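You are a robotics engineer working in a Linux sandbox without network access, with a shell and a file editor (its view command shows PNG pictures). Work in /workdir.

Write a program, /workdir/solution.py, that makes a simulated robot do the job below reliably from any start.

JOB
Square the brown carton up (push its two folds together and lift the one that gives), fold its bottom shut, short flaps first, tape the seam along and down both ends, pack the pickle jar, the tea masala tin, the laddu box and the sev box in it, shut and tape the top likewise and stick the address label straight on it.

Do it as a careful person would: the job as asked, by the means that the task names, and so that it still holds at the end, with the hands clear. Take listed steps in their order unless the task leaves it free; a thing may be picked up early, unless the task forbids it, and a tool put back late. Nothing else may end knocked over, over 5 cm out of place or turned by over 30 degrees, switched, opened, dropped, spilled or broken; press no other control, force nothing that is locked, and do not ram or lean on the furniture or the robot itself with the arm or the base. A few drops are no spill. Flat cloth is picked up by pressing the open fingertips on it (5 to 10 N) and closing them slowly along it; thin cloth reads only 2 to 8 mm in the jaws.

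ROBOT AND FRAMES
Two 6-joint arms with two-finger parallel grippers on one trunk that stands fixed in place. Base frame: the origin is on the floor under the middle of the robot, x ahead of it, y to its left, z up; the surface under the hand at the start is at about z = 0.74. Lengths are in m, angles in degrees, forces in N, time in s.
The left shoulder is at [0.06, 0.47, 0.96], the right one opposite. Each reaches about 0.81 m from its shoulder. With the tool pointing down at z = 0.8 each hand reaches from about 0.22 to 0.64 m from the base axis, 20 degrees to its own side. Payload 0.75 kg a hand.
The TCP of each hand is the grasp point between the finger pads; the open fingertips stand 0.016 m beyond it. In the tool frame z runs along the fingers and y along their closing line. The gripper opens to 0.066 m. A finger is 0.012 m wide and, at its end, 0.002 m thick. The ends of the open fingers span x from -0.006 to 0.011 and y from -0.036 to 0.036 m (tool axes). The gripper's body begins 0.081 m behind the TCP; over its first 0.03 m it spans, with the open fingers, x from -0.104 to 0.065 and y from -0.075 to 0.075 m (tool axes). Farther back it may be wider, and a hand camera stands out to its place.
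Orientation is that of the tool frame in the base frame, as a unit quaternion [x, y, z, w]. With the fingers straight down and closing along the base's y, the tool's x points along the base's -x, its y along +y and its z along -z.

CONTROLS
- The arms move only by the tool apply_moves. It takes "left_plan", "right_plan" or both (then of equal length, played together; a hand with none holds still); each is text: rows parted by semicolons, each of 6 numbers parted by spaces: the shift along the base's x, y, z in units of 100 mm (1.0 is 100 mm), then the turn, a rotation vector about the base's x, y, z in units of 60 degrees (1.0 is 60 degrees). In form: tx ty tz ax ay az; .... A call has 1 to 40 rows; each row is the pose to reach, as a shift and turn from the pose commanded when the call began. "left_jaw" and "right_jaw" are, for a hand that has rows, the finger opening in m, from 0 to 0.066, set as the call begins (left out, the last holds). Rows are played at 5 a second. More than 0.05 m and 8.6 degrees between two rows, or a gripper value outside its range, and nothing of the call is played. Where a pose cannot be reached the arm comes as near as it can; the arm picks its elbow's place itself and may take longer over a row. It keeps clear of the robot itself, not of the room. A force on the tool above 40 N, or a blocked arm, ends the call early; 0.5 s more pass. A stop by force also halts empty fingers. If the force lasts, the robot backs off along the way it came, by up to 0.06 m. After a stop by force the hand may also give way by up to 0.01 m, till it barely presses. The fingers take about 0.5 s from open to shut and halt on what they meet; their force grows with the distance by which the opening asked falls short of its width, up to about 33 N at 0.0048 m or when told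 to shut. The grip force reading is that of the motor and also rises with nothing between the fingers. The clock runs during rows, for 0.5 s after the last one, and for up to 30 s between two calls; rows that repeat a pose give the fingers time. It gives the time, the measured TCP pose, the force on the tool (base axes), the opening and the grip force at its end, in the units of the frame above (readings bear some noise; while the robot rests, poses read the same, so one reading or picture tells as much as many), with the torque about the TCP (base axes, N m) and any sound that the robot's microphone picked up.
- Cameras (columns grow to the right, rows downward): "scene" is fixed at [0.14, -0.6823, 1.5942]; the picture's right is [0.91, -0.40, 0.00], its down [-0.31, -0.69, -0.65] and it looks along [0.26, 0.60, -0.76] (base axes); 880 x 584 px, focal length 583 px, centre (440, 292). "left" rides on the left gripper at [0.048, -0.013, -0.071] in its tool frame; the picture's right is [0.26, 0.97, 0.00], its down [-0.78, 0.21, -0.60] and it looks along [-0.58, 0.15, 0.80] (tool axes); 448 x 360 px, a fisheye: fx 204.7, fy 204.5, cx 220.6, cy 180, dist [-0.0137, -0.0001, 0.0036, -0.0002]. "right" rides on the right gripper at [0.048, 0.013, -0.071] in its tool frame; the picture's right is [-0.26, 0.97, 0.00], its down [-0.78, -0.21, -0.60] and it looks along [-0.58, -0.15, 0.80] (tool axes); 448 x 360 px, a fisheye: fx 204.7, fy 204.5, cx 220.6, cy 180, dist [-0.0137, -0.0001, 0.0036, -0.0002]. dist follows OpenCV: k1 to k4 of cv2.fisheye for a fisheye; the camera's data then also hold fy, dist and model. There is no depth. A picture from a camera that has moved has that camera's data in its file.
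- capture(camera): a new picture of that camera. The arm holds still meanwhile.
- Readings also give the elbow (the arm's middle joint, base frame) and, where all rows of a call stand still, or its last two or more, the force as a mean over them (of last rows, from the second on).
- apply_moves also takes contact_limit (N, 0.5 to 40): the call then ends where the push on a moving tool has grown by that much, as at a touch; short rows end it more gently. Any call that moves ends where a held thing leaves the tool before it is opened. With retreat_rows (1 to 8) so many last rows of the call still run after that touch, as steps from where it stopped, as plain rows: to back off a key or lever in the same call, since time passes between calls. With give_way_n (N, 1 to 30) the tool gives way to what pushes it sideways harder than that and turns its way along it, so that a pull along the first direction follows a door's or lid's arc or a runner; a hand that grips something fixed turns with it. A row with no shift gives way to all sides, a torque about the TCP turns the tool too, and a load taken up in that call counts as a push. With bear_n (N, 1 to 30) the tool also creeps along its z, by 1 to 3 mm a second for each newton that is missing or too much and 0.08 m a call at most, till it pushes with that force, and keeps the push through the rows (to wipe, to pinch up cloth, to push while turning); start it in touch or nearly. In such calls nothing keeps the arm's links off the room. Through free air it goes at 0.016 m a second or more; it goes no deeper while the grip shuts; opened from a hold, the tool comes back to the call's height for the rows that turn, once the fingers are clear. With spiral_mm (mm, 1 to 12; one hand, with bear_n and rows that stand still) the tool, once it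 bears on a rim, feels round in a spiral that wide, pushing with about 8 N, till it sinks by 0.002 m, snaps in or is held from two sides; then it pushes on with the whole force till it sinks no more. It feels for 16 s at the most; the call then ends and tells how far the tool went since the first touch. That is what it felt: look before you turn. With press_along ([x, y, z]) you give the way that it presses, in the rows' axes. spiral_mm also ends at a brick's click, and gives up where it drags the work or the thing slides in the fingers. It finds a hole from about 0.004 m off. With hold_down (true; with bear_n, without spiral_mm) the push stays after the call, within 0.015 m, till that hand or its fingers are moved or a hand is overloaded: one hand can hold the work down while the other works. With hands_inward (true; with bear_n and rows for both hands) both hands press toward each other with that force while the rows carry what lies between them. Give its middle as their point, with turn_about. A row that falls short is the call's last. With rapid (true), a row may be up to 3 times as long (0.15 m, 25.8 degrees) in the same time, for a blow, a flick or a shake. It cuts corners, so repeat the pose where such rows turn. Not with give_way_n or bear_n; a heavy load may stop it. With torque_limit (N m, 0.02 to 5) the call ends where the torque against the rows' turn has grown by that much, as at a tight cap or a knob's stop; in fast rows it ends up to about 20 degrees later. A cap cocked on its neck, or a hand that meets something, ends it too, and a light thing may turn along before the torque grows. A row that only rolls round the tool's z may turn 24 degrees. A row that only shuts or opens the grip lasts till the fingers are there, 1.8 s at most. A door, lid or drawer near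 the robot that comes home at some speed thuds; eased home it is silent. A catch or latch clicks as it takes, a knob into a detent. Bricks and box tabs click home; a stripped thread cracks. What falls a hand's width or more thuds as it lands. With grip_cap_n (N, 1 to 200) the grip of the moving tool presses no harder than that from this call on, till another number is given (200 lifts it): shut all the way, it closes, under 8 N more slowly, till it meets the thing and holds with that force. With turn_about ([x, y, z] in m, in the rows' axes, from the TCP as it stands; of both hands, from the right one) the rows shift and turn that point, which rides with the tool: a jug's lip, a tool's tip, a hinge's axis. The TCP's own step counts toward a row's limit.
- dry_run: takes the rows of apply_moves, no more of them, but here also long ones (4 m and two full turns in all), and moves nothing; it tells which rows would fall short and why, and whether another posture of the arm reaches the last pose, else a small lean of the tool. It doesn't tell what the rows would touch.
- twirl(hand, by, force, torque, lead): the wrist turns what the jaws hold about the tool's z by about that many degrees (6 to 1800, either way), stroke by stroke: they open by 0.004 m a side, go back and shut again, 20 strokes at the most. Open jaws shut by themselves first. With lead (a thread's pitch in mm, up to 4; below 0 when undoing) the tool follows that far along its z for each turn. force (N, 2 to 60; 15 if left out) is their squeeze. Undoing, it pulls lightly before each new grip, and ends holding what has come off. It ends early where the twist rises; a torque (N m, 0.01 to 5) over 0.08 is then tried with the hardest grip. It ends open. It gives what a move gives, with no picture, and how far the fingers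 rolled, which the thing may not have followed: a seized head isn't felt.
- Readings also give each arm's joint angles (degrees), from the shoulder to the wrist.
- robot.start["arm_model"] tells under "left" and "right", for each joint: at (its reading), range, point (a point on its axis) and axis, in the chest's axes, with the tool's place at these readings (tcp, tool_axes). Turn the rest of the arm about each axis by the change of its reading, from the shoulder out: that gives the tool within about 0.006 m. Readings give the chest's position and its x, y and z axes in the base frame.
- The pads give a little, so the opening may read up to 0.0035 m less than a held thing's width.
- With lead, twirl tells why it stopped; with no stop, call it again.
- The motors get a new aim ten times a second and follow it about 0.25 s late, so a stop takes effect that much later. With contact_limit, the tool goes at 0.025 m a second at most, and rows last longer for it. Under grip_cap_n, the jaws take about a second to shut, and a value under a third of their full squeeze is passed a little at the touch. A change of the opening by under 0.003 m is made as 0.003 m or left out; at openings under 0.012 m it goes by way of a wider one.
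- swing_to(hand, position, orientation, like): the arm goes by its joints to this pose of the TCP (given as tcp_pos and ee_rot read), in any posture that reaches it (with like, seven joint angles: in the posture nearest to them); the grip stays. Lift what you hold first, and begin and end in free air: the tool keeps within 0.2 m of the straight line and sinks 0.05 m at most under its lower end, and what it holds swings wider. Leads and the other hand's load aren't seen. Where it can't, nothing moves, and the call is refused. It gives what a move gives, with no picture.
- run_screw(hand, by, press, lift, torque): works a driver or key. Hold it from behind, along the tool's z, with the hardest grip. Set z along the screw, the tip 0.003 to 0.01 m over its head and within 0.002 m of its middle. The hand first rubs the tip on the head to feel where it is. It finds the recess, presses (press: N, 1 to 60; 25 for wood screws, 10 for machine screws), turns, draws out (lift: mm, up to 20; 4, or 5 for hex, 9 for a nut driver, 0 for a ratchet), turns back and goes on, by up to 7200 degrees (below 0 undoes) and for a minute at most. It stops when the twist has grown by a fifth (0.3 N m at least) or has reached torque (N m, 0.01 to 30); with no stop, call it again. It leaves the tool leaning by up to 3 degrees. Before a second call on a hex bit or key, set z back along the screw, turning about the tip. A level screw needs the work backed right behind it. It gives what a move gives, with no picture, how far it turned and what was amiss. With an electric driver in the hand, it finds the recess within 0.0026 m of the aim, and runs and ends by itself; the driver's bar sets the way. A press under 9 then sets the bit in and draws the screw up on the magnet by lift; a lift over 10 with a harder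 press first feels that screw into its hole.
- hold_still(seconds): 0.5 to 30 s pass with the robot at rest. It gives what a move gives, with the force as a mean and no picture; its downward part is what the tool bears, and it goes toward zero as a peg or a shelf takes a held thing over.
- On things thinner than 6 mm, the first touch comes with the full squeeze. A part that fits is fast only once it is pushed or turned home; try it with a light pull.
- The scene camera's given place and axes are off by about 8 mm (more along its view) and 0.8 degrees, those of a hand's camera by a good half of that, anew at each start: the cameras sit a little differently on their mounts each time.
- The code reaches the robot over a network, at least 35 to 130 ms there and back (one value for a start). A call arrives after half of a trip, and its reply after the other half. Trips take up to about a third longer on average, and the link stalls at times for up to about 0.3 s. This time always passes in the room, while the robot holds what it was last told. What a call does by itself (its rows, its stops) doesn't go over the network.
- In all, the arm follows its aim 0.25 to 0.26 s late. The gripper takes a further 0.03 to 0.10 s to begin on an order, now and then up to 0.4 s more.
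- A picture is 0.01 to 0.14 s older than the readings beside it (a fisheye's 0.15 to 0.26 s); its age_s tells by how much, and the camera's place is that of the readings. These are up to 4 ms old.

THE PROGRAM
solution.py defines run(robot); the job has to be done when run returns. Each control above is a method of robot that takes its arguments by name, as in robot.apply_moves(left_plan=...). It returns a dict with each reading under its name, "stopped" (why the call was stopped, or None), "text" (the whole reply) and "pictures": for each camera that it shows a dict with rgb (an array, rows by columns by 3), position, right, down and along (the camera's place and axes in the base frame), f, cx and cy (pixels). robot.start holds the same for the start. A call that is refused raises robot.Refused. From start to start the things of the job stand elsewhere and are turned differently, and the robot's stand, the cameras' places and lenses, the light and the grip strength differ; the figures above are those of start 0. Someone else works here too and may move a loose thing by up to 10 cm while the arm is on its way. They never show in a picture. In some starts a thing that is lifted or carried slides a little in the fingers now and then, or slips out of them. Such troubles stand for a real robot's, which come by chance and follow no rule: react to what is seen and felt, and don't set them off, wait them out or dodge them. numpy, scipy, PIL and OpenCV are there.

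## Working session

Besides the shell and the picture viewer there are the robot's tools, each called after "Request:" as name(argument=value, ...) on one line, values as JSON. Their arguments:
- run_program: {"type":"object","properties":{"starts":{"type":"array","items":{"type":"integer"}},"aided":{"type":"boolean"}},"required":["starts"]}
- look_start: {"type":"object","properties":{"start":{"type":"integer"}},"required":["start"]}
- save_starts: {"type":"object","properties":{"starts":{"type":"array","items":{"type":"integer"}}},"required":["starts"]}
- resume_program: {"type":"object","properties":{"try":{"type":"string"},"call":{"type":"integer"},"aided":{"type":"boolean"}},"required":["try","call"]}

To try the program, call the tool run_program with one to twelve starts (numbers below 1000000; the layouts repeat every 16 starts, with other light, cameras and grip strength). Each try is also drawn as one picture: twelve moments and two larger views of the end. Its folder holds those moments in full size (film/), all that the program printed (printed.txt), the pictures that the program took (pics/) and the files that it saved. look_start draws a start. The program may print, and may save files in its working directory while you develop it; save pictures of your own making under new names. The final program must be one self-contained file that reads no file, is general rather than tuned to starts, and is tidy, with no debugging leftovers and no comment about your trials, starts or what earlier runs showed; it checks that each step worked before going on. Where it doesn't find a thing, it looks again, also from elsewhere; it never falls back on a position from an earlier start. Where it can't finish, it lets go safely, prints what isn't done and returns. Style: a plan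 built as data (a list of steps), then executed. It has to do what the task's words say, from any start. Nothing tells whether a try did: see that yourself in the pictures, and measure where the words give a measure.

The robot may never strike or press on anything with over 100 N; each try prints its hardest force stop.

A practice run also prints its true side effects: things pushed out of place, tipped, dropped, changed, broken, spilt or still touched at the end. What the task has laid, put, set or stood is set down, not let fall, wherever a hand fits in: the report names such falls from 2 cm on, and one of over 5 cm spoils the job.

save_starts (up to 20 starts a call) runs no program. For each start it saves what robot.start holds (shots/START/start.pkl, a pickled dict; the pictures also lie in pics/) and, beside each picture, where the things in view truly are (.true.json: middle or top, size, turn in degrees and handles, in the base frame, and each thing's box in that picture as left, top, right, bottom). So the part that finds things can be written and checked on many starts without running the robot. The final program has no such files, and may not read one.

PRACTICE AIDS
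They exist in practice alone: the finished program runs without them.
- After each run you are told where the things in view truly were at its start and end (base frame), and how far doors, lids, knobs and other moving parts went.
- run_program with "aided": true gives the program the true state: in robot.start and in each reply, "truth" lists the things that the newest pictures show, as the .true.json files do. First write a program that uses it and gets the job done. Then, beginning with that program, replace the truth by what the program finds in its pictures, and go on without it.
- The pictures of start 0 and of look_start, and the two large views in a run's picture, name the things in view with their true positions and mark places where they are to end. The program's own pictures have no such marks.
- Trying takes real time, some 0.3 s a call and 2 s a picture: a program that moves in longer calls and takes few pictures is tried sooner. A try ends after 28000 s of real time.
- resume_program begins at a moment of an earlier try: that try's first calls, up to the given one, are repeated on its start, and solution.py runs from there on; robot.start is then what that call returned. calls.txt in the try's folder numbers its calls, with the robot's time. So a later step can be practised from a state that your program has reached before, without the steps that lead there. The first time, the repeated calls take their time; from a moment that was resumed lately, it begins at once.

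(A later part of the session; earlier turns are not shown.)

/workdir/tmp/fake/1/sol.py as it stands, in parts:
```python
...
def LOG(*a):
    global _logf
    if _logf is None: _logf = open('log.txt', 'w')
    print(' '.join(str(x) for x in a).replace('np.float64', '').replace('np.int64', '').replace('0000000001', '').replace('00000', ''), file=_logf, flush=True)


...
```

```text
start 35: the program ran to its end; ended at 1053 s after 479 calls; force stops 0; side effects: none; picture: runs/084_start35/film.png
truly, at the start (base frame, m): brown carton middle [0.425, -0.01, 0.742], turned -90.0 degrees; pickle jar middle [0.368, 0.273, 0.78], turned 53.0 degrees; brown carton inside top [0.382, -0.01, 0.813], turned -90.0 degrees; tea masala tin middle [0.437, 0.341, 0.779], turned 39.0 degrees; laddu box middle [0.441, 0.2, 0.764], turned 48.0 degrees; sev box middle [0.509, 0.268, 0.766], turned 48.0 degrees; address label middle [0.393, -0.495, 0.815], turned -90.0 degrees; brown carton back bottom flap middle [0.341, -0.15, 0.751], turned to 0.0 degrees (shut 90.0, open 0.0); brown carton back wall middle [0.425, -0.15, 0.751], turned to 178.0 degrees (shut 90.0, open 0.0); brown carton front bottom flap middle [0.341, -0.01, 0.742], turned to 0.0 degrees (shut 90.0, open 0.0); brown carton left bottom flap middle [0.345, 0.025, 0.748], turned to 0.0 degrees (shut 90.0, open 0.0); brown carton left wall middle [0.425, 0.025, 0.748], turned to 2.0 degrees (shut 90.0, open 0.0); yellow tray middle [0.441, 0.268, 0.746], turned 45.0 degrees; brown carton back top flap middle [0.508, -0.15, 0.751], turned to 0.0 degrees (shut 90.0, open 0.0); brown carton front top flap middle [0.508, -0.01, 0.742], turned to 0.0 degrees (shut 90.0, open 0.0); brown carton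 left top flap middle [0.504, 0.025, 0.748], turned to 0.0 degrees (shut 90.0, open 0.0)
truly, at the end (base frame, m): brown carton middle [0.395, -0.071, 0.79], turned -35.0 degrees; address label middle [0.349, -0.151, 0.84], turned 52.0 degrees; label feeder middle [0.419, -0.495, 0.777], turned -90.0 degrees; red tape gun middle [0.462, -0.357, 0.769], turned -17.0 degrees; brown carton back top flap middle [0.333, -0.159, 0.838], turned to 89.8 degrees (shut 90.0, open 0.0); brown carton right top flap middle [0.412, -0.17, 0.834], turned to 89.9 degrees (shut 90.0, open 0.0); brown carton back wall middle [0.312, -0.188, 0.79], turned to 89.5 degrees (shut 90.0, open 0.0); yellow tray middle [0.441, 0.268, 0.746], turned 45.0 degrees; brown carton right wall middle [0.442, -0.19, 0.79], turned to 90.5 degrees (shut 90.0, open 0.0); brown carton front top flap middle [0.375, -0.1, 0.838], turned to 90.2 degrees (shut 90.0, open 0.0); brown carton left top flap middle [0.295, -0.09, 0.834], turned to 89.9 degrees (shut 90.0, open 0.0); brown carton left wall middle [0.266, -0.069, 0.79], turned to 90.5 degrees (shut 90.0, open 0.0)
truly, parts that move: brown carton back bottom flap turns from 90 (shut) to 0 (open) degrees: 0 at the start, -2.4 to 90.3 on the way, 90 at the end; brown carton back wall turns from 90 (shut) to 0 (open) degrees: 178 at the start, 45 to 178 on the way, 89.5 at the end; brown carton front bottom flap turns from 90 (shut) to 0 (open) degrees: 0 at the start, -4.1 to 90.3 on the way, 90 at the end; brown carton left bottom flap turns from 90 (shut) to 0 (open) degrees: 0 at the start, -1.5 to 131.8 on the way, 89.7 at the end; brown carton left wall turns from 90 (shut) to 0 (open) degrees: 2 at the start, 2 to 135 on the way, 90.5 at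 the end; brown carton back top flap turns from 90 (shut) to 0 (open) degrees: 0 at the start, -80.3 to 90.3 on the way, 89.8 at the end; brown carton front top flap turns from 90 (shut) to 0 (open) degrees: 0 at the start, -74.4 to 90.3 on the way, 90.2 at the end; brown carton left top flap turns from 90 (shut) to 0 (open) degrees: 0 at the start, -78.9 to 101 on the way, 89.9 at the end

start 37: the program ran to its end; ended at 965 s after 427 calls; force stops 0; side effects: none; picture: runs/084_start37/film.png
truly, at the start (base frame, m): brown carton middle [0.406, 0.037, 0.742], turned -87.0 degrees; pickle jar middle [0.531, 0.226, 0.78], turned 168.0 degrees; brown carton inside top [0.364, 0.035, 0.813], turned -87.0 degrees; tea masala tin middle [0.441, 0.259, 0.779], turned 154.0 degrees; laddu box middle [0.567, 0.322, 0.764], turned 163.0 degrees; sev box middle [0.477, 0.356, 0.766], turned 163.0 degrees; address label middle [0.383, -0.459, 0.815], turned -84.0 degrees; brown carton back bottom flap middle [0.33, -0.107, 0.751], turned to 0.0 degrees (shut 90.0, open 0.0); brown carton back wall middle [0.414, -0.102, 0.751], turned to 178.0 degrees (shut 90.0, open 0.0); yellow tray middle [0.505, 0.294, 0.746], turned 160.0 degrees; brown carton left wall middle [0.404, 0.072, 0.748], turned to 2.0 degrees (shut 90.0, open 0.0); brown carton left top flap middle [0.484, 0.077, 0.748], turned to 0.0 degrees (shut 90.0, open 0.0); brown carton left bottom flap middle [0.325, 0.068, 0.748], turned to 0.0 degrees (shut 90.0, open 0.0); brown carton front bottom flap middle [0.323, 0.033, 0.742], turned to 0.0 degrees (shut 90.0, open 0.0); brown carton back top flap middle [0.498, -0.098, 0.751], turned to 0.0 degrees (shut 90.0, open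 0.0); brown carton front top flap middle [0.49, 0.042, 0.742], turned to 0.0 degrees (shut 90.0, open 0.0)
truly, at the end (base frame, m): brown carton middle [0.405, -0.073, 0.79], turned -36.0 degrees; address label middle [0.352, -0.148, 0.84], turned 52.0 degrees; label feeder middle [0.409, -0.456, 0.777], turned -84.0 degrees; brown carton back top flap middle [0.342, -0.161, 0.838], turned to 90.1 degrees (shut 90.0, open 0.0); red tape gun middle [0.454, -0.29, 0.769], turned 1.0 degrees; brown carton right top flap middle [0.421, -0.173, 0.834], turned to 89.9 degrees (shut 90.0, open 0.0); brown carton back wall middle [0.321, -0.19, 0.79], turned to 90.1 degrees (shut 90.0, open 0.0); brown carton right wall middle [0.45, -0.194, 0.79], turned to 89.9 degrees (shut 90.0, open 0.0); yellow tray middle [0.505, 0.294, 0.746], turned 160.0 degrees; brown carton front top flap middle [0.385, -0.102, 0.838], turned to 90.2 degrees (shut 90.0, open 0.0); brown carton left top flap middle [0.306, -0.09, 0.834], turned to 89.9 degrees (shut 90.0, open 0.0); brown carton left wall middle [0.277, -0.069, 0.79], turned to 89.9 degrees (shut 90.0, open 0.0); folded yellow t-shirt middle [0.483, -0.759, 0.77], turned -89.0 degrees
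truly, parts that move: brown carton back bottom flap turns from 90 (shut) to 0 (open) degrees: 0 at the start, -2.6 to 90.3 on the way, 90 at the end; brown carton back wall turns from 90 (shut) to 0 (open) degrees: 178 at the start, 45 to 178 on the way, 90.1 at the end; brown carton left wall turns from 90 (shut) to 0 (open) degrees: 2 at the start, 2 to 135 on the way, 89.9 at the end; brown carton left top flap turns from 90 (shut) to 0 (open) degrees: 0 at the start, -83.1 to 101.3 on the way, 89.9 at the end; brown carton left bottom flap turns from 90 (shut) to 0 (open) degrees: 0 at the start, -1.2 to 132.7 on the way, 89.7 at the end; brown carton front bottom flap turns from 90 (shut) to 0 (open) degrees: 0 at the start, -1.5 to 90.3 on the way, 90 at the end; brown carton back top flap turns from 90 (shut) to 0 (open) degrees: 0 at the start, -82.7 to 90.3 on the way, 90.1 at the end; brown carton front top flap turns from 90 (shut) to 0 (open) degrees: 0 at the start, -82 to 90.3 on the way, 90.2 at the end

start 39: the program ran to its end; ended at 960 s after 429 calls; force stops 0; side effects: none; picture: runs/084_start39/film.png
truly, at the start (base frame, m): pickle jar middle [0.452, 0.307, 0.78], turned 174.0 degrees; brown carton inside top [0.384, 0.044, 0.813], turned -96.0 degrees; tea masala tin middle [0.359, 0.331, 0.779], turned 160.0 degrees; laddu box middle [0.477, 0.407, 0.764], turned 169.0 degrees; sev box middle [0.384, 0.431, 0.766], turned 169.0 degrees; address label middle [0.412, -0.458, 0.815], turned -86.0 degrees; brown carton back bottom flap middle [0.329, -0.091, 0.751], turned to 0.0 degrees (shut 90.0, open 0.0); brown carton back wall middle [0.412, -0.099, 0.751], turned to 178.0 degrees (shut 90.0, open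 0.0); brown carton left bottom flap middle [0.35, 0.083, 0.748], turned to 0.0 degrees (shut 90.0, open 0.0); yellow tray middle [0.419, 0.372, 0.746], turned 166.0 degrees; brown carton left wall middle [0.429, 0.075, 0.748], turned to 2.0 degrees (shut 90.0, open 0.0); brown carton front bottom flap middle [0.342, 0.048, 0.742], turned to 0.0 degrees (shut 90.0, open 0.0); brown carton back top flap middle [0.496, -0.107, 0.751], turned to 0.0 degrees (shut 90.0, open 0.0); brown carton left top flap middle [0.509, 0.067, 0.748], turned to 0.0 degrees (shut 90.0, open 0.0); red tape gun middle [0.426, -0.295, 0.769], turned 3.0 degrees; brown carton front top flap middle [0.509, 0.032, 0.742], turned to 0.0 degrees (shut 90.0, open 0.0)
truly, at the end (base frame, m): brown carton middle [0.404, -0.068, 0.79], turned -34.0 degrees; address label middle [0.385, -0.118, 0.84], turned 57.0 degrees; label feeder middle [0.438, -0.457, 0.777], turned -86.0 degrees; yellow tray middle [0.419, 0.372, 0.746], turned 166.0 degrees; red tape gun middle [0.431, -0.294, 0.769], turned -2.0 degrees; brown carton back top flap middle [0.345, -0.159, 0.838], turned to 90.1 degrees (shut 90.0, open 0.0); brown carton right top flap middle [0.423, -0.169, 0.834], turned to 89.9 degrees (shut 90.0, open 0.0); brown carton back wall middle [0.325, -0.188, 0.79], turned to 91.0 degrees (shut 90.0, open 0.0); brown carton right wall middle [0.453, -0.188, 0.79], turned to 89.0 degrees (shut 90.0, open 0.0); brown carton front top flap middle [0.384, -0.098, 0.838], turned to 90.3 degrees (shut 90.0, open 0.0); brown carton left top flap middle [0.306, -0.088, 0.834], turned to 89.9 degrees (shut 90.0, open 0.0); brown carton left wall middle [0.276, -0.068, 0.79], turned to 89.0 degrees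 (shut 90.0, open 0.0); folded yellow t-shirt middle [0.483, -0.759, 0.77], turned -89.0 degrees; folded yellow t-shirt middle [0.487, -0.755, 0.75], turned -91.0 degrees
truly, parts that move: brown carton back bottom flap turns from 90 (shut) to 0 (open) degrees: 0 at the start, -0.8 to 90.3 on the way, 90 at the end; brown carton back wall turns from 90 (shut) to 0 (open) degrees: 178 at the start, 45 to 178 on the way, 91 at the end; brown carton left bottom flap turns from 90 (shut) to 0 (open) degrees: 0 at the start, -0.9 to 132 on the way, 89.7 at the end; brown carton left wall turns from 90 (shut) to 0 (open) degrees: 2 at the start, 2 to 135 on the way, 89 at the end; brown carton front bottom flap turns from 90 (shut) to 0 (open) degrees: 0 at the start, -0.3 to 90.3 on the way, 90 at the end; brown carton back top flap turns from 90 (shut) to 0 (open) degrees: 0 at the start, -83.3 to 90.3 on the way, 90.1 at the end; brown carton left top flap turns from 90 (shut) to 0 (open) degrees: 0 at the start, -82.7 to 101.8 on the way, 89.9 at the end; brown carton front top flap turns from 90 (shut) to 0 (open) degrees: 0 at the start, -81.4 to 90.3 on the way, 90.3 at the end

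start 44: the program ran to its end; ended at 902 s after 410 calls; force stops 0; side effects: none; picture: runs/084_start44/film.png
truly, at the start (base frame, m): pickle jar middle [0.468, 0.466, 0.78], turned -11.0 degrees; brown carton inside top [0.39, 0.121, 0.813], turned -83.0 degrees; tea masala tin middle [0.559, 0.435, 0.779], turned -25.0 degrees; laddu box middle [0.434, 0.369, 0.764], turned -16.0 degrees; sev box middle [0.525, 0.337, 0.766], turned -16.0 degrees; address label middle [0.38, -0.349, 0.815], turned -88.0 degrees; brown carton back bottom flap middle [0.364, -0.023, 0.751], turned to 0.0 degrees (shut 90.0, open 0.0); brown carton right bottom flap middle [0.372, -0.057, 0.744], turned to -0.0 degrees (shut 90.0, open 0.0); brown carton front bottom flap middle [0.348, 0.116, 0.742], turned to 0.0 degrees (shut 90.0, open 0.0); brown carton left bottom flap middle [0.348, 0.152, 0.748], turned to 0.0 degrees (shut 90.0, open 0.0); brown carton back wall middle [0.448, -0.013, 0.751], turned to 178.0 degrees (shut 90.0, open 0.0); brown carton left wall middle [0.428, 0.161, 0.748], turned to 2.0 degrees (shut 90.0, open 0.0); brown carton back top flap middle [0.531, -0.004, 0.751], turned to 0.0 degrees (shut 90.0, open 0.0); brown carton front top flap middle [0.515, 0.135, 0.742], turned to 0.0 degrees (shut 90.0, open 0.0); red tape gun middle [0.447, -0.187, 0.769], turned 0.0 degrees; brown carton left top flap middle [0.507, 0.17, 0.748], turned to 0.0 degrees (shut 90.0, open 0.0)
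truly, at the end (base frame, m): brown carton middle [0.453, 0.007, 0.79], turned -90.0 degrees; pickle jar middle [0.417, 0.069, 0.783], turned 78.0 degrees; brown carton inside top [0.381, 0.006, 0.748], turned -90.0 degrees; tea masala tin middle [0.349, 0.068, 0.782], turned 42.0 degrees; laddu box middle [0.382, -0.063, 0.767], turned -89.0 degrees; sev box middle [0.382, -0.002, 0.766], turned -89.0 degrees; address label middle [0.38, -0.349, 0.815], turned -88.0 degrees; label feeder middle [0.406, -0.348, 0.777], turned -88.0 degrees; yellow tray middle [0.495, 0.399, 0.746], turned -19.0 degrees; red tape gun middle [0.525, -0.437, 0.769], turned 29.0 degrees; brown carton left top flap middle [0.38, 0.12, 0.869], turned to -11.5 degrees (shut 90.0, open 0.0); brown carton right top flap middle [0.383, -0.115, 0.867], turned to -21.9 degrees (shut 90.0, open 0.0); folded yellow t-shirt middle [0.483, -0.659, 0.77], turned -89.0 degrees; folded yellow t-shirt middle [0.487, -0.655, 0.75], turned -91.0 degrees; brown carton left wall middle [0.38, 0.112, 0.79], turned to 89.6 degrees (shut 90.0, open 0.0); brown carton right wall middle [0.382, -0.101, 0.79], turned to 89.6 degrees (shut 90.0, open 0.0)
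truly, parts that move: brown carton back bottom flap turns from 90 (shut) to 0 (open) degrees: 0 at the start, -2.7 to 90.3 on the way, 90 at the end; brown carton right bottom flap turns from 90 (shut) to 0 (open) degrees: -0 at the start, -0.8 to 126.6 on the way, 89.7 at the end; brown carton front bottom flap turns from 90 (shut) to 0 (open) degrees: 0 at the start, -2.3 to 90.3 on the way, 90 at the end; brown carton left bottom flap turns from 90 (shut) to 0 (open) degrees: 0 at the start, -0.2 to 131.5 on the way, 89.7 at the end; brown carton back wall turns from 90 (shut) to 0 (open) degrees: 178 at the start, 45 to 178 on the way, 90.4 at the end; brown carton left wall turns from 90 (shut) to 0 (open) degrees: 2 at the start, 2 to 135 on the way, 89.6 at the end; brown carton back top flap turns from 90 (shut) to 0 (open) degrees: 0 at the start, -82.3 to 5.7 on the way, -9.3 at the end; brown carton front top flap turns from 90 (shut) to 0 (open) degrees: 0 at the start, -79.2 to 12.8 on the way, -1.5 at the end
Stopped, as a short flap was missed. Not done: bring the carton to the tape gun for its top; fold the top's short flaps; fold the top's long flaps; tape the top; put the tape gun back; stick the label on; press the label down; take the hands away

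start 45: the program ran to its end; ended at 471 s after 229 calls; force stops 0; side effects: none; picture: runs/084_start45/film.png
truly, at the start (base frame, m): brown carton middle [0.37, -0.014, 0.742], turned -75.0 degrees; pickle jar middle [0.524, 0.267, 0.78], turned -152.0 degrees; brown carton inside top [0.329, -0.025, 0.813], turned -75.0 degrees; tea masala tin middle [0.434, 0.235, 0.779], turned -166.0 degrees; laddu box middle [0.489, 0.364, 0.764], turned -157.0 degrees; sev box middle [0.399, 0.332, 0.766], turned -157.0 degrees; address label middle [0.402, -0.495, 0.815], turned -94.0 degrees; yellow tray middle [0.46, 0.303, 0.746], turned -160.0 degrees; brown carton front bottom flap middle [0.289, -0.036, 0.742], turned to 0.0 degrees (shut 90.0, open 0.0); brown carton left bottom flap middle [0.284, -0.001, 0.748], turned to 0.0 degrees (shut 90.0, open 0.0); brown carton left top flap middle [0.438, 0.04, 0.748], turned to 0.0 degrees (shut 90.0, open 0.0); brown carton back bottom flap middle [0.325, -0.171, 0.751], turned to 0.0 degrees (shut 90.0, open 0.0); brown carton left wall middle [0.361, 0.02, 0.748], turned to 2.0 degrees (shut 90.0, open 0.0); brown carton back wall middle [0.406, -0.149, 0.751], turned to 178.0 degrees (shut 90.0, open 0.0); brown carton right bottom flap middle [0.338, -0.204, 0.744], turned to -0.0 degrees (shut 90.0, open 0.0); brown carton front top flap middle [0.451, 0.007, 0.742], turned to 0.0 degrees (shut 90.0, open 0.0)
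truly, at the end (base frame, m): brown carton middle [0.308, -0.186, 0.859], turned -36.0 degrees; pickle jar middle [0.524, 0.267, 0.78], turned -152.0 degrees; brown carton inside top [0.35, -0.128, 0.901], turned -36.0 degrees; tea masala tin middle [0.434, 0.235, 0.779], turned -166.0 degrees; laddu box middle [0.489, 0.364, 0.764], turned -157.0 degrees; sev box middle [0.399, 0.332, 0.766], turned -157.0 degrees; address label middle [0.402, -0.495, 0.815], turned -94.0 degrees; red tape gun middle [0.33, -0.398, 0.769], turned 11.0 degrees; label feeder middle [0.428, -0.496, 0.777], turned -94.0 degrees; brown carton front bottom flap middle [0.325, -0.163, 0.929], turned to 52.3 degrees (shut 90.0, open 0.0); brown carton right bottom flap middle [0.408, -0.17, 0.905], turned to 87.1 degrees (shut 90.0, open 0.0); brown carton right wall middle [0.437, -0.19, 0.859], turned to 90.1 degrees (shut 90.0, open 0.0); yellow tray middle [0.46, 0.303, 0.746], turned -160.0 degrees; brown carton front top flap middle [0.309, -0.185, 0.775], turned to 2.3 degrees (shut 90.0, open 0.0); brown carton back bottom flap middle [0.376, -0.091, 0.931], turned to 48.4 degrees (shut 90.0, open 0.0); brown carton right top flap middle [0.436, -0.191, 0.779], turned to 0.0 degrees (shut 90.0, open 0.0)
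truly, parts that move: brown carton front bottom flap turns from 90 (shut) to 0 (open) degrees: 0 at the start, -1.6 to 90.3 on the way, 52.3 at the end; brown carton left bottom flap turns from 90 (shut) to 0 (open) degrees: 0 at the start, -0.3 to 131.3 on the way, 86.8 at the end; brown carton left top flap turns from 90 (shut) to 0 (open) degrees: 0 at the start, 0 to 0 on the way, -0 at the end; brown carton back bottom flap turns from 90 (shut) to 0 (open) degrees: 0 at the start, -3 to 85.6 on the way, 48.4 at the end; brown carton left wall turns from 90 (shut) to 0 (open) degrees: 2 at the start, 2 to 134.7 on the way, 90.1 at the end; brown carton back wall turns from 90 (shut) to 0 (open) degrees: 178 at the start, 45.3 to 178 on the way, 89.9 at the end; brown carton right bottom flap turns from 90 (shut) to 0 (open) degrees: -0 at the start, -3.4 to 126.2 on the way, 87.1 at the end; brown carton front top flap turns from 90 (shut) to 0 (open) degrees: 0 at the start, 0 to 5.1 on the way, 2.3 at the end
Stopped, as the hand has no room at the gun. Not done: tape the bottom; tip the carton over; stand it on its bottom; spread the short flaps; spread the long flaps; pack the pickle jar; pack the tea masala tin; pack the laddu box; pack the sev box; see that all is packed; raise the long flaps; raise the short flaps; clear the place for taping the top; bring the carton to the tape gun for its top; fold the top's short flaps; fold the top's long flaps; tape the top; put the tape gun back; stick the label on; press the label down; take the hands away

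start 46: the program ran to its end; ended at 1247 s after 540 calls; force stops 0; side effects: none; picture: runs/084_start46/film.png
truly, at the start (base frame, m): brown carton middle [0.452, 0.076, 0.742], turned -104.0 degrees; pickle jar middle [0.48, 0.287, 0.78], turned 162.0 degrees; brown carton inside top [0.411, 0.086, 0.813], turned -104.0 degrees; tea masala tin middle [0.394, 0.329, 0.779], turned 148.0 degrees; laddu box middle [0.526, 0.379, 0.764], turned 157.0 degrees; sev box middle [0.44, 0.422, 0.766], turned 157.0 degrees; address label middle [0.374, -0.402, 0.815], turned -93.0 degrees; brown carton back bottom flap middle [0.337, -0.04, 0.751], turned to 0.0 degrees (shut 90.0, open 0.0); yellow tray middle [0.462, 0.357, 0.746], turned 154.0 degrees; brown carton back wall middle [0.418, -0.06, 0.751], turned to 178.0 degrees (shut 90.0, open 0.0); brown carton back top flap middle [0.5, -0.08, 0.751], turned to 0.0 degrees (shut 90.0, open 0.0); brown carton front bottom flap middle [0.37, 0.096, 0.742], turned to 0.0 degrees (shut 90.0, open 0.0); brown carton left bottom flap middle [0.383, 0.129, 0.748], turned to 0.0 degrees (shut 90.0, open 0.0); brown carton left wall middle [0.46, 0.11, 0.748], turned to 2.0 degrees (shut 90.0, open 0.0); brown carton front top flap middle [0.533, 0.056, 0.742], turned to 0.0 degrees (shut 90.0, open 0.0); red tape gun middle [0.522, -0.229, 0.769], turned 7.0 degrees
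truly, at the end (base frame, m): brown carton middle [0.462, 0.026, 0.79], turned -12.0 degrees; address label middle [0.444, -0.065, 0.84], turned -99.0 degrees; label feeder middle [0.4, -0.404, 0.777], turned -93.0 degrees; yellow tray middle [0.462, 0.357, 0.746], turned 153.0 degrees; red tape gun middle [0.521, -0.221, 0.769], turned 2.0 degrees; brown carton back wall middle [0.434, -0.115, 0.79], turned to 90.4 degrees (shut 90.0, open 0.0); brown carton back top flap middle [0.441, -0.08, 0.838], turned to 89.8 degrees (shut 90.0, open 0.0); folded yellow t-shirt middle [0.533, -0.709, 0.77], turned -89.0 degrees; folded yellow t-shirt middle [0.537, -0.705, 0.75], turned -91.0 degrees; brown carton left top flap middle [0.378, -0.03, 0.834], turned to 89.9 degrees (shut 90.0, open 0.0)
truly, parts that move: brown carton back bottom flap turns from 90 (shut) to 0 (open) degrees: 0 at the start, 0 to 90.3 on the way, 90 at the end; brown carton back wall turns from 90 (shut) to 0 (open) degrees: 178 at the start, 45 to 178 on the way, 90.4 at the end; brown carton back top flap turns from 90 (shut) to 0 (open) degrees: 0 at the start, -75 to 90.3 on the way, 89.8 at the end; brown carton front bottom flap turns from 90 (shut) to 0 (open) degrees: 0 at the start, 0 to 90.3 on the way, 90 at the end; brown carton left bottom flap turns from 90 (shut) to 0 (open) degrees: 0 at the start, -1.3 to 124.7 on the way, 89.7 at the end; brown carton left wall turns from 90 (shut) to 0 (open) degrees: 2 at the start, 2 to 135 on the way, 89.6 at the end; brown carton front top flap turns from 90 (shut) to 0 (open) degrees: 0 at the start, -76.4 to 90.3 on the way, 90.2 at the end; brown carton left top flap turns from 90 (shut) to 0 (open) degrees: 0 at the start, -84.2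 to 101 on the way, 89.9 at the end
```

```bash
cd /workdir; dev/fails 84 2>&1 | cut -c1-170 | grep -v "^[0-9]* *\[[0-9]*\] stopped"
```

```text
# 084_start32 624 == END [442] sim 1015 real 2430
2   [72] heard thud
15 !! [264] attempt 0 "the laddu box isnt where it was") [(pack, 2278 confirm, 1280)]
# 084_start34 658 == END [479] sim 1150 real 2518
# 084_start35 657 == END [479] sim 1053 real 2533
21 !! [315] attempt 0 a short flap was missed) [(bring_to_tape, 2084 carry, 1683)]
21 !! [330] attempt 1 a short flap was missed) [(bring_to_tape, 2084 carry, 1683)]
21 !! [345] attempt 2 a short flap was missed) [(bring_to_tape, 2084 carry, 1683)]
21 !! [360] attempt 3 a short flap was missed) [(bring_to_tape, 2084 carry, 1683)]
# 084_start36 708 == END [525] sim 1207 real 2646
2 !! [69] attempt 0 "the carton isnt square") [(square_up, 1626)]
2 !! [95] attempt 1 "the carton isnt square") [(square_up, 1626)]
# 084_start37 596 == END [427] sim 965 real 2209
# 084_start38 355    mv 295 ('r', [3, -2, 7, 1, 2, 1], [4, 0, 1])
8 !! [164] attempt 0 a move was stopped in row 3 (right hand): the arm was blocked) [(tape_seam, 2165 lead, 2148 _spied, 2751 move, 435 _play, 642)]
8 !! [194] attempt 1 a move was stopped in row 3 (right hand): the arm was blocked) [(tape_seam, 2165 lead, 2148 _spied, 2751 move, 435 _play, 642)]
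8 !! [224] attempt 2 a move was stopped in row 3 (right hand): the arm was blocked) [(tape_seam, 2165 lead, 2148 _spied, 2751 move, 435 _play, 642)]
8 !! [253] attempt 3 a move was stopped in row 3 (right hand): the arm was blocked) [(tape_seam, 2165 lead, 2148 _spied, 2751 move, 435 _play, 642)]
8 !! [283] attempt 4 a move was stopped in row 3 (right hand): the arm was blocked) [(tape_seam, 2165 lead, 2148 _spied, 2751 move, 435 _play, 642)]
# 084_start39 599 == END [429] sim 960 real 2281
2   [63] heard thud
# 084_start41 847    mv 611 ('r', [-2, 1, 3, 0, 0, 0], [-3, 0, -2])
2 !! [78] attempt 0 the fold did not give) [(square_up, 1621 open_flat, 1578 lift, 1566)]
2   [82] heard thud
16 !! [338] attempt 0 "the sev box isnt where it was") [(pack, 2278 confirm, 1280)]
21 !! [394] attempt 0 a short flap was missed) [(bring_to_tape, 2084 carry, 1683)]
21 !! [409] attempt 1 a short flap was missed) [(bring_to_tape, 2084 carry, 1683)]
26 !! [516] attempt 0 "the label isnt on the carton") [(stick_label, 2435)]
27 !! [546] attempt 0 "the label doesnt lie straight on the carton") [(smooth_label, 2455)]
27 !! [561] attempt 1 "the label doesnt lie straight on the carton") [(smooth_label, 2455)]
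27 !! [576] attempt 2 "the label doesnt lie straight on the carton") [(smooth_label, 2455)]
27 !! [591] attempt 3 "the label doesnt lie straight on the carton") [(smooth_label, 2455)]
27 !! [606] attempt 4 "the label doesnt lie straight on the carton") [(smooth_label, 2455)]
# 084_start42 659 == END [471] sim 1064 real 2371
26 !! [431] attempt 0 "the label isnt on the carton") [(stick_label, 2435)]
# 084_start44 563    mv 410 ('r', [2, 0, 5, 1, 0, 0], [4, 0, 1])
21 !! [344] attempt 0 a short flap was missed) [(bring_to_tape, 2084 carry, 1683)]
21 !! [359] attempt 1 a short flap was missed) [(bring_to_tape, 2084 carry, 1683)]
21 !! [374] attempt 2 a short flap was missed) [(bring_to_tape, 2084 carry, 1683)]
21 !! [389] attempt 3 a short flap was missed) [(bring_to_tape, 2084 carry, 1683)]
21 !! [404] attempt 4 a short flap was missed) [(bring_to_tape, 2084 carry, 1683)]
# 084_start45 281    mv 229 ('r', [1, 3, 0, 0, 0, 0], [-1, 0, -2])
8 !! [167] attempt 0 Slipped(a move was stopped in row 6 (right hand): the held thing left the tool) [(tape_seam, 2152 take_gun, 2103 _spied, 2751 move, 435 _play, 642)]
8 !! [185] attempt 1 Slipped(a move was stopped in row 5 (right hand): the held thing left the tool) [(tape_seam, 2153 travel, 539 _spied, 2751 move, 435 _play, 642)]
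8 !! [197] attempt 2 the hand has no room at the gun) [(tape_seam, 2152 take_gun, 2092)]
8 !! [207] attempt 3 the hand has no room at the gun) [(tape_seam, 2152 take_gun, 2092)]
8 !! [224] attempt 4 the hand has no room at the gun) [(tape_seam, 2152 take_gun, 2092)]
# 084_start46 732 == END [540] sim 1247 real 2875
8 !! [205] attempt 0 the tape has gaps) [(tape_seam, 2189)]
21 !! [397] attempt 0 a short flap was missed) [(bring_to_tape, 2084 carry, 1683)]
```

```bash
cd /workdir; sed -n '/== 4 /,$p' runs/084_start38/log.txt | grep -v "vantage" | awk '/== 8/{f=1} f||/station|track|==/' | cut -c1-170 | head -64
```

```text
== 4 clear the place for taping the bottom [90] sim 157 real 356
  station [  0.39  -0.13 -38.  ] 0.0029 rough 0.0029 lift 0.0029
  station [  0.39  -0.15 -38.  ] 0.006 rough 0.006 lift 0.006
== 5 bring the carton to the tape gun for its bottom [110] sim 211 real 471
  station [  0.39  -0.15 -38.  ] 0.006 rough 0.006 lift 0.006
  track [113] (376 7 -89.8 th92.2 n-3 f3 l0 r0 R0) q0.41 0.4s true (373 18 -87.8 th90.4 n0 f0 l-1 r2 R0)
  track [122] (402 -151 -37.2 th91.4 n0 f3 l0 r3 R0) q0.68 2.6s true (400 -140 -37.5 th92.1 n0 f0 l1 r-1 R0)
== 6 fold the bottom's short flaps [122] sim 239 real 539
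  track [125] (403 -151 -40.5 th91.4 n0 f3 l0 r3 R0) q0.48 0.4s true (400 -140 -37.6 th92.1 n0 f0 l1 r-1 R0)
  track [131] (403 -152 -36.4 th90.3 n0 f3 l69 r78 R0) q0.63 2.7s true (401 -142 -37.4 th90.8 n0 f0 l74 r75 R0)
== 7 fold the bottom's long flaps [131] sim 267 real 600
  track [134] (404 -146 -36.9 th90.3 n0 f3 l69 r78 R0) q0.41 0.4s true (401 -142 -37.4 th90.8 n0 f0 l74 r75 R0)
  track [150] (415 -150 -32.4 th92.0 n51 f51 l84 r87 R0) q0.56 1.7s true (416 -138 -30.9 th90.1 n53 f50 l87 r87 R0)
== 8 tape the bottom [150] sim 324 real 711
   mv 151 ('r', [-2, -2, -8, 0, 1, 0], [-5, 1, 0])
  find [152] tape gun [ 747. -510.] 33.5 q0.70 0.3s err [ -6. -10.] 0.5
  draw 0.0182 0
   mv 153 ('r', [-5, 2, 4, -1, 2, 0], [6, -2, -1])
  find [154] tape gun [ 748. -514.] 31.8 q0.79 0.2s err [ -4. -14.] -1.2
   mv 155 ('r', [-1, 1, -5, 0, 0, 0], [0, 0, 1])
   mv 156 ('r', [2, -2, 3, 0, 0, 0], [-4, 1, 2])
   mv 157 ('r', [2, -1, -1, 0, -1, 0], [-3, 0, 2])
   mv 158 ('r', [-4, 2, -9, 0, 1, 0], [4, -1, -7])
  held [159] tape gun [ -1.   2. -11.  -1.   3.   1.] q0.74 true [ 12.  14. -12.   0.   2.   2.]
  grip [ 1.7 -0.2 -0.4  0.6 -7.7 -0.7] 0.74 0.022
   mv 160 ('r', [9, 2, -3, -2, 4, 2], [2, 1, -2])
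  held [161] tape gun [-0.  0. -1. -0. -0. -0.] q0.79 true [ -3.  -3. -11.  -0.  -2.   0.]
  grip [ 1.9 -1.1  1.6  0.7 -7.3 -0.5] 0.79 0.022
  choose tape_seam left 0.0163 (-0.03, (147.60094756242336), 50, 0, 180) 
   mv 162 ('l', [0, -1, 0, 0, 0, -1], [-2, 6, 0])
   mv 163 ('l', [-1, -2, 21, -2, -2, 0], [-1, -2, 12])
  [164] stopped: stopped in row 3 (right hand): the arm was blocked; the commanded pose is now the measured one
!! [164] attempt 0 Failure('a move was stopped in row 3 (right hand): the arm was blocked') [('tape_seam', 2165), ('lead', 2148), ('_spied', 2751), ('move', 435), ('_play
  (again)
   mv 166 ('l', [0, 0, 0, 0, 0, 0], [0, 1, 5])
   mv 167 ('l', [3, 0, 12, -1, 0, 0], [1, -5, 1]) ('r', [1, -1, 0, 0, 0, 0], [0, -1, -7])
   mv 168 ('l', [2, -2, 16, 0, -1, 0], [2, -1, 1])
   mv 169 ('r', [-10, 5, 4, -1, 4, 2], [0, -2, -2])
  held [170] tape gun [ 0. -1.  1.  0.  0. -0.] q0.73 true [13. 10.  3. -0. -0.  2.]
  grip [ 1.5 -1.   0.   0.7 -7.6 -0.1] 0.73 0.022
   mv 171 ('r', [2, 0, 1, -1, 0, 0], [-4, 1, -3])
   mv 172 ('r', [2, -1, 3, 0, -1, 0], [-4, 2, 2])
   mv 173 ('r', [2, -1, 3, 0, 0, 0], [0, 1, 0])
   mv 174 ('r', [1, 0, 3, 1, 0, 0], [0, 1, -2])
  find [175] tape gun [ 750. -514.] 31.7 q0.82 0.9s err [ -4. -15.] -1.3
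   mv 176 ('r', [4, 0, 8, 1, 2, 1], [3, 0, 1])
   mv 177 ('l', [2, 1, -15, 1, 0, 0], [-2, 4, -1]) ('r', [1, 0, -2, 0, 0, 0], [-2, -2, -1])
  track [179] (416 -151 -32.4 th91.0 n51 f66 l84 r87 R0) q0.59 3.8s true (415 -138 -30.8 th89.9 n52 f52 l87 r87 R0)
   mv 180 ('r', [-2, -2, -8, 0, 0, 0], [-6, 2, 0])
  find [181] tape gun [ 748. -511.] 32.8 q0.65 0.9s err [ -6. -12.] -0.2
  draw 0.0182 0
   mv 182 ('r', [-3, 2, 5, -1, 2, 0], [4, -1, -2])
  find [183] tape gun [ 750. -513.] 31.9 q0.83 0.2s err [ -4. -14.] -1.1
   mv 184 ('r', [-1, 0, -2, 0, 0, 1], [-1, 0, 2])
   mv 185 ('r', [1, 1, 0, 0, 0, 0], [-4, 1, 1])
   mv 186 ('r', [1, 0, -1, 0, 0, 0], [-5, 2, 2])
   mv 187 ('r', [-6, -1, -11, 0, 2, 1], [1, 1, -7])
  held [188] tape gun [-3.  1.  0. -1.  0.  0.] q0.84 true [10. 12.  0. -0. -0.  2.]
  grip [ 2.9 -1.1 -3.9  0.5 -5.3 -0.1] 0.84 0.022
   mv 190 ('r', [13, -2, 0, -2, 4, 2], [3, 0, -1])
  held [191] tape gun [-0.  1. -1. -0. -0.  0.] q0.75 true [ -3.  -2. -11.  -0.  -2.   1.]
  grip [ 3.5 -1.1 -2.4  0.5 -5.2 -0.3] 0.75 0.022
  choose tape_seam left 0.0157 (-0.03, (147.61814395304006), 50, 0, 180) 
   mv 192 ('l', [-4, -1, -2, 1, 1, -1], [-2, 5, -1])
```

```bash
cd /workdir; sed -n '/== 18 /,$p' runs/084_start44/log.txt | grep -v "vantage" | grep -v "^ *mv 3[0-2]" | cut -c1-200 | sed -n '1,60p' | grep -v "station\|draw\|held\|grip\|find"
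```

```text
== 18 raise the long flaps [320] sim 726 real 1419
  choose push_flaps 0.0159 [((0.0159), ((0.28666855650668155), -5, 45, 0), ''), ((0.0194), ((-179.71333144349333), 25, 0, 270), '')]
  track [323] (377 7 -90.2 th90.3 n-45 f-45 l-45 r-45 R0) q0.73 0.4s true (383 3 -90.3 th90.4 n-44 f-42 l-45 r-48 R0)
  track [329] (376 6 -89.1 th89.9 n-9 f0 l-45 r-45 R0) q0.81 1.2s true (381 3 -89.8 th90.4 n-9 f-1 l-45 r-48 R0)
== 19 raise the short flaps [329] sim 742 real 1450
  choose push_flaps 0.0193 [((0.0193), ((90.7941434944717), 25, 0, 270), ''), ((0.0193), ((-89.2058565055283), 25, 0, 90), '')]
   mv 330 ('l', [1, 1, 0, 1, 0, 1], [0, 0, 1]) ('r', [-2, -2, 1, 0, 0, 0], [1, 1, 2])
  track [332] (377 7 -89.1 th89.9 n-9 f0 l-45 r-45 R0) q0.63 1.0s true (381 3 -89.8 th90.4 n-9 f-1 l-45 r-48 R0)
   mv 333 ('l', [1, 2, -1, 0, 0, 0], [-3, 4, 0]) ('r', [2, 0, -1, 0, -1, 0], [-2, -4, 0])
   mv 335 ('l', [2, 0, 1, 0, 0, 0], [-1, 0, -2]) ('r', [3, 1, 0, 0, 0, 0], [0, 0, -2])
   mv 336 ('l', [-3, -1, -2, 0, 0, -1], [3, -4, 0]) ('r', [-1, 1, -1, 0, 1, 1], [3, 4, 1])
  track [338] (377 8 -89.2 th90.0 n-9 f0 l-9 r9 R0) q0.81 2.0s true (382 5 -89.7 th90.4 n-9 f-2 l-7 r-11 R0)
== 20 clear the place for taping the top [338] sim 757 real 1482
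== 21 bring the carton to the tape gun for its top [338] sim 757 real 1484
  choose carrying 0.0177 [((0.0177), (30, 1, 0, 0.016), ''), ((0.0188), (0, -1, 0, 0.016), '')]
   mv 339 ('l', [3, 1, 0, 0, 0, 1], [6, -4, 0]) ('r', [0, 0, -1, -1, -1, 0], [-4, -5, -1])
  track [341] (376 8 -89.3 th90.0 n-9 f0 l-9 r9 R0) q0.45 0.3s true (382 5 -89.7 th90.4 n-9 f-2 l-7 r-11 R0)
   mv 342 ('l', [-2, -2, 0, 0, 0, 0], [6, -4, -1]) ('r', [1, -1, -1, 0, 0, 0], [3, 3, 1])
   mv 343 ('l', [0, 2, 0, 0, 0, 0], [4, -4, -2]) ('r', [-1, -1, 2, 0, 0, 0], [1, 1, 2])
   mv 344 ('l', [0, -1, 1, 0, 0, 0], [5, -4, 0]) ('r', [0, -1, -2, 0, 0, 0], [1, 1, 1])
!! [344] attempt 0 Failure('a short flap was missed') [('bring_to_tape', 2084), ('carry', 1683)]
  (again)
   mv 346 ('l', [0, 0, 0, 0, 0, 0], [3, -2, 0]) ('r', [0, 0, 0, 0, 0, 0], [-1, 0, 1])
   mv 347 ('l', [3, 2, -3, 0, 0, 0], [-4, 4, 0])
   mv 348 ('l', [0, -1, -1, 0, 0, 0], [-5, 3, -2]) ('r', [-1, 4, 4, 0, 0, 0], [-1, 0, -3])
   mv 349 ('l', [0, -1, 8, -1, 0, -1], [3, -1, 0])
   mv 350 ('r', [1, 1, 6, 1, 0, 0], [3, 1, 2])
   mv 351 ('l', [-2, 0, -5, 1, 0, 0], [-2, 2, -1]) ('r', [-1, -1, -6, -1, 0, 0], [-3, -3, -1])
  track [353] (376 9 -89.0 th89.5 n-9 f0 l-9 r15 R0) q0.71 1.3s true (382 5 -89.8 th90.4 n-9 f-2 l-10 r-21 R0)
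  choose carrying 0.0177 [((0.0177), (30, 1, 0, 0.016), ''), ((0.0187), (10, -1, 0, 0.016), '')]
   mv 354 ('l', [1, 3, -1, 0, 0, 0], [5, -4, 1]) ('r', [0, 0, -2, -1, -1, 1], [-4, -6, -1])
  track [356] (377 8 -89.3 th89.5 n-9 f0 l-9 r15 R0) q0.53 0.3s true (382 6 -89.8 th90.4 n-9 f-2 l-10 r-21 R0)
   mv 357 ('l', [-1, -2, 1, 0, 0, 0], [5, -3, 0]) ('r', [0, -2, -4, 0, 1, -1], [3, 4, 1])
   mv 358 ('l', [-1, 1, 0, 0, 0, 0], [5, -4, 0]) ('r', [0, -2, 2, 0, 0, 0], [1, 0, 1])
   mv 359 ('l', [0, 0, 0, 0, 0, 0], [6, -5, 0]) ('r', [0, 0, 0, 0, 0, 0], [0, 0, 1])
!! [359] attempt 1 Failure('a short flap was missed') [('bring_to_tape', 2084), ('carry', 1683)]
  (again)
   mv 361 ('l', [0, 0, 0, 0, 0, 0], [3, -2, -1]) ('r', [0, 0, 0, 0, 0, 0], [-2, -3, 0])
   mv 362 ('l', [3, 1, -2, 0, 0, 0], [-5, 4, -1])
   mv 363 ('l', [1, -1, 2, 0, 0, 0], [0, 0, -3]) ('r', [1, 2, 5, 0, 0, 0], [4, 6, -1])
   mv 364 ('l', [-1, -2, 5, 0, 0, -1], [3, 0, 1])
   mv 365 ('r', [1, 3, 5, 1, 0, -1], [3, 1, 0])
   mv 366 ('l', [-2, 1, -5, 0, 0, 0], [-2, 2, 0]) ('r', [-2, 0, -5, -1, 0, 0], [-2, -3, 0])
  track [368] (376 9 -89.0 th89.6 n-9 f0 l-9 r9 R0) q0.67 1.9s true (382 6 -89.8 th90.4 n-9 f-2 l-9 r-21 R0)
  choose carrying 0.0177 [((0.0177), (30, 1, 0, 0.016), ''), ((0.0188), (0, -1, 0, 0.016), '')]
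   mv 369 ('l', [3, 2, -1, 1, 0, 1], [6, -4, 0]) ('r', [0, 0, -2, -1, 0, 0], [-5, -5, -1])
  track [371] (376 8 -89.3 th89.6 n-9 f0 l-9 r9 R0) q0.46 0.3s true (382 6 -89.8 th90.4 n-9 f-2 l-9 r-21 R0)
   mv 372 ('l', [-2, -2, 1, 0, 0, 0], [5, -4, 0]) ('r', [1, -1, -5, 0, 0, 0], [4, 6, 1])
   mv 373 ('l', [-1, 0, 0, 0, 0, 0], [4, -3, 0]) ('r', [-1, -2, -2, 0, 0, 0], [4, 5, 1])
   mv 374 ('l', [0, 0, 0, 0, 0, 0], [4, -4, 0]) ('r', [0, 0, 0, 0, 0, 0], [1, 2, 0])
!! [374] attempt 2 Failure('a short flap was missed') [('bring_to_tape', 2084), ('carry', 1683)]
  (again)
   mv 376 ('l', [0, 0, 1, 0, 0, 0], [1, -1, -1]) ('r', [0, 0, 0, 0, 0, 0], [3, 3, 0])
   mv 377 ('l', [2, 2, -3, 0, 0, 0], [-4, 2, -1])
   mv 378 ('l', [0, -2, 0, 0, 0, 0], [-4, 4, -1]) ('r', [0, 4, 6, 1, -1, 0], [0, 0, -2])
   mv 379 ('l', [0, 0, 7, -1, 0, -1], [4, -1, 1])
```

```bash
cd /workdir; for d in runs/083_start* runs/084_start*; do echo -n "${d#runs/} "; sed -n '/== 21 /,/== 22/p' $d/log.txt | grep "choose carrying" | sed 's/.*carrying//' | head -1 | tr -d '\n' | sed "s/'[^']*'//g; s/np.float64//g" | cut -c1-120 | tr -d '\n'; sed -n '/== 21 /,/== 22/p' $d/log.txt | grep -m1 "track" | sed 's/.*track \[[0-9]*\]//; s/([0-9-]* [0-9-]* [0-9.-]* th[0-9.]*//g; s/R0)//g' | tr -d '\n'; echo -n " miss "; sed -n '/== 21 /,/== 22/p' $d/log.txt | grep -c "was missed"; done | tr -s ' '
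```

```text
083_start1 0.0175 [((0.0175), (20, 1, 0, 0.016), ), ((0.019), (-20, -1, 0, 0.016), )] n-12 f3 l-3 r-12 q0.45 0.3s true n-11 f0 l-3 r-14 miss 0
083_start11 0.0175 [((0.0175), (20, 1, 0, 0.016), ), ((0.0191), (-20, -1, 0, 0.016), )] n-9 f3 l-3 r-12 q0.37 0.5s true n-9 f1 l-7 r-13 miss 0
083_start12 0.0177 [((0.0177), (30, 1, 0, 0.016), ), ((0.0191), (-20, -1, 0, 0.016), )] n-9 f3 l-6 r-9 q0.52 0.3s true n-8 f-2 l-8 r-10 miss 0
083_start13 0.0175 [((0.0175), (20, 1, 0, 0.016), ), ((0.0191), (-20, -1, 0, 0.016), )] n-12 f3 l-6 r-9 q0.51 0.3s true n-13 f-1 l-8 r-11 miss 0
083_start14 0.0057 [((0.0057), (40, 1, -0.015, 0.016), ), ((0.019), (-20, -1, 0, 0.016), )] n-9 f6 l-3 r-12 q0.41 0.5s true n-7 f1 l-3 r-16 miss 0
083_start15 0.0175 [((0.0175), (20, 1, 0, 0.016), ), ((0.019), (-20, -1, 0, 0.016), )] n-12 f3 l-3 r-12 q0.35 0.3s true n-11 f-1 l-5 r-16 miss 0
083_start3 0.0175 [((0.0175), (20, 1, 0, 0.016), ), ((0.0191), (-20, -1, 0, 0.016), )] n-9 f3 l-3 r-9 q0.37 0.4s true n-8 f-0 l-5 r-11 miss 0
083_start5 0.0175 [((0.0175), (20, 1, 0, 0.016), ), ((0.0191), (-20, -1, 0, 0.016), )] n-12 f0 l-3 r-12 q0.38 0.6s true n-13 f-2 l-5 r-14 miss 0
083_start6 0.0118 [((0.0118), (40, 1, 0, 0.016), ), ((0.0191), (-20, -1, 0, 0.016), )] n15 f-3 l-9 r0 q0.17 0.3s true n-14 f-2 l-8 r-13 miss 0
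083_start7 0.0175 [((0.0175), (20, 1, 0, 0.016), ), ((0.019), (-20, -1, 0, 0.016), )] n-12 f6 l0 r-9 q0.38 0.6s true n-10 f0 l-6 r-12 miss 0
083_start8 0.0177 [((0.0177), (30, 1, 0, 0.016), ), ((0.0191), (-20, -1, 0, 0.016), )] n-12 f3 l-9 r-9 q0.60 0.5s true n-13 f0 l-10 r-12 miss 0
084_start32 0.0103 [((0.0103), (40, 1, -0.015, 0.016), ), ((0.0191), (-20, -1, 0, 0.016), )] n-6 f0 l-6 r-9 q0.59 0.3s true n-5 f-5 l-8 r-9 miss 0
084_start34 0.0177 [((0.0177), (30, 1, 0, 0.016), ), ((0.0191), (-20, -1, 0, 0.016), )] n-12 f3 l-9 r-12 q0.48 0.3s true n-12 f1 l-8 r-13 miss 0
084_start35 0.0175 [((0.0175), (20, 1, 0, 0.016), ), ((0.0189), (-20, -1, 0, 0.016), )] n-12 f0 l-3 r12 q0.38 0.3s true n-12 f-4 l-2 r-16 miss 4
084_start36 0.0177 [((0.0177), (30, 1, 0, 0.016), ), ((0.0191), (-20, -1, 0, 0.016), )] n-6 f-3 l-6 r-12 q0.55 0.3s true n-5 f-6 l-8 r-13 miss 0
084_start37 0.0175 [((0.0175), (20, 1, 0, 0.016), ), ((0.0191), (-20, -1, 0, 0.016), )] n-15 f3 l-6 r-9 q0.35 0.3s true n-14 f-0 l-6 r-12 miss 0
084_start38 miss 0
084_start39 0.0175 [((0.0175), (20, 1, 0, 0.016), ), ((0.0191), (-20, -1, 0, 0.016), )] n-9 f3 l-3 r-12 q0.42 0.3s true n-11 f-0 l-9 r-14 miss 0
084_start41 0.0175 [((0.0175), (20, 1, 0, 0.016), ), ((0.0189), (-10, -1, 0, 0.016), )] n-12 f3 l-3 r6 q0.17 0.3s true n-13 f-0 l-8 r-13 miss 2
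084_start42 0.0175 [((0.0175), (20, 1, 0, 0.016), ), ((0.0191), (-20, -1, 0, 0.016), )] n-9 f0 l-6 r-9 q0.61 0.5s true n-8 f-2 l-7 r-11 miss 0
084_start44 0.0177 [((0.0177), (30, 1, 0, 0.016), ), ((0.0188), (0, -1, 0, 0.016), )] n-9 f0 l-9 r9 q0.45 0.3s true n-9 f-2 l-7 r-11 miss 5
084_start45 miss 0
084_start46 0.0059 [((0.0059), (30, 1, 0, 0.016), ), ((0.019), (-10, -1, 0, 0.016), )] n84 f6 l0 r0 q0.21 0.4s true n-7 f2 l-3 r-18 miss 1
```

```bash
cd /workdir; sed -n '/^def fit_carton\|^def track_carton\|^def refine\|^def roam\|^def settle\|^def sweep/,$p' src/f_carton.py | head -120; grep -n "^def \|^class " src/f_carton.py src/d_sight.py; grep -n "^def " dev/util.py
```

```text
def roam(views, carton):
    """The carton, shifted and turned to where it accounts for most of the pictures."""
    shifts = np.arange(-0.12, 0.121, 0.03)
    places = np.array(carton[:3]) + list(product(shifts, shifts, range(-45, 46, 15)))
    return max((Carton(*place, *carton[3:]) for place in places if place[0] < 0.56), key=lambda each: overlap(views, each.solids()))


def flap_angle(views, carton, wall, expected):
    """The angle of a flap that the pictures bear out best. Inside the carton's outline, only its free edge tells."""
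    angles = np.arange(-75, 91, 3.0)
    solids = [carton.but(**{wall: angle}).solids() for angle in angles]
    scores = np.array([overlap(views, each) for each in solids]) / 10 - 18 * ramp(np.abs(angles - expected), 5, 30)
    for i in np.flatnonzero(scores > scores.max() - 40):
        for view in views:
            for _, marks, _, _, weights in edge_finds(view, solids[i], 2.5, PANELS.index(wall + " flap")):
                scores[i] += np.nansum(np.minimum(4 * weights[marks[:, 2] > 0.034], 2) - 0.5)
    return angles[scores.argmax()]


def track_carton(views, guesses, rigid=False):
    """The carton as the pictures show it, starting from the likeliest of the guesses, and how well it fits."""
    steps = vec(0.02, 0.02, 8, 8, 20, 20, 20, 20)

    def varied(carton, values):
        return Carton(*values, *carton[len(values):])

    def search(guess):
        def score(values):
            carton = varied(guess, values)
            strain = np.abs((np.array(carton[:8]) - guess[:8]) / steps) @ (0, 0, 0, 4, 60, 60, 60, 60)
            strain += 50 * max(max(carton[4:8]) - 92, 0) + 1e6 * max(np.hypot(carton.x - guess.x, carton.y - guess.y) - 0.15, 0)
            return overlap(views, carton.solids()) - strain
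        free = 3 if rigid or guess.is_shut else 4 if guess.roll else 8
        values, best = climb(score, np.r_[climb(score, guess[:3], steps[:3])[0], guess[3:free]], steps[:free])
        return best, free, varied(guess, values)

    def refined(rough):
        values, quality = fit_edges(views, lambda values: varied(rough, values).solids(), rough[:min(free, 4)], steps[:min(free, 4)] / 3)
        return varied(rough, values), quality
    _, free, carton = max(search(guess) for guess in guesses)
    for _ in range(2 * (free == 8)):
        carton = refined(carton)[0]
        for wall in WALLS:
            carton = carton.but(**{wall: flap_angle(views, carton, wall, getattr(guesses[0], wall))})
    return max(map(refined, [carton] + list(guesses) * rigid), key=lambda fit: fit[1])
src/f_carton.py:13:class Carton(namedtuple("Carton", "x y yaw corner near far left right roll under lift", defaults=[0.0] * 7)):
src/f_carton.py:80:def roam(views, carton):
src/f_carton.py:87:def flap_angle(views, carton, wall, expected):
src/f_carton.py:99:def track_carton(views, guesses, rigid=False):
src/d_sight.py:5:def colour_maps(rgb):
src/d_sight.py:29:def filled(mask):
src/d_sight.py:37:def sample(image, pixels):
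src/d_sight.py:41:def placed(marks, pose):
src/d_sight.py:46:def trace(view, image, marks, reach, kind="fall"):
src/d_sight.py:73:def overlap(views, solids):
src/d_sight.py:88:def climb(score, values, steps):
src/d_sight.py:103:def edge_finds(view, solids, reach, only=None):
src/d_sight.py:130:def fit_edges(views, build, values, spread):
6:def load_src(files=None):
13:def loadpic(path):
15:def truth(start):
20:def sheet(ims,cols,path,scale=1.0):
30:def draw(view,segs,s=2,col=(0,255,0),im=None,pose=None):
36:def lastrun(k=1): return sorted(glob.glob('/workdir/runs/*'),key=lambda p:(int(os.path.basename(p).split('_')[0]),os.path.getmtime(p)))[-k]
37:def live(o,G):
47:def views(run,G):
49:def rundir(r):
53:def getview(run,name,G): return live(pickle.load(open(f'{run}/v/{name}.pkl','rb')),G)
54:def cases(run,kind,G):
59:def overlay(view,solids,s=2,im=None,col=(0,255,0),G=None):
68:def start_view(s,c,G):
```

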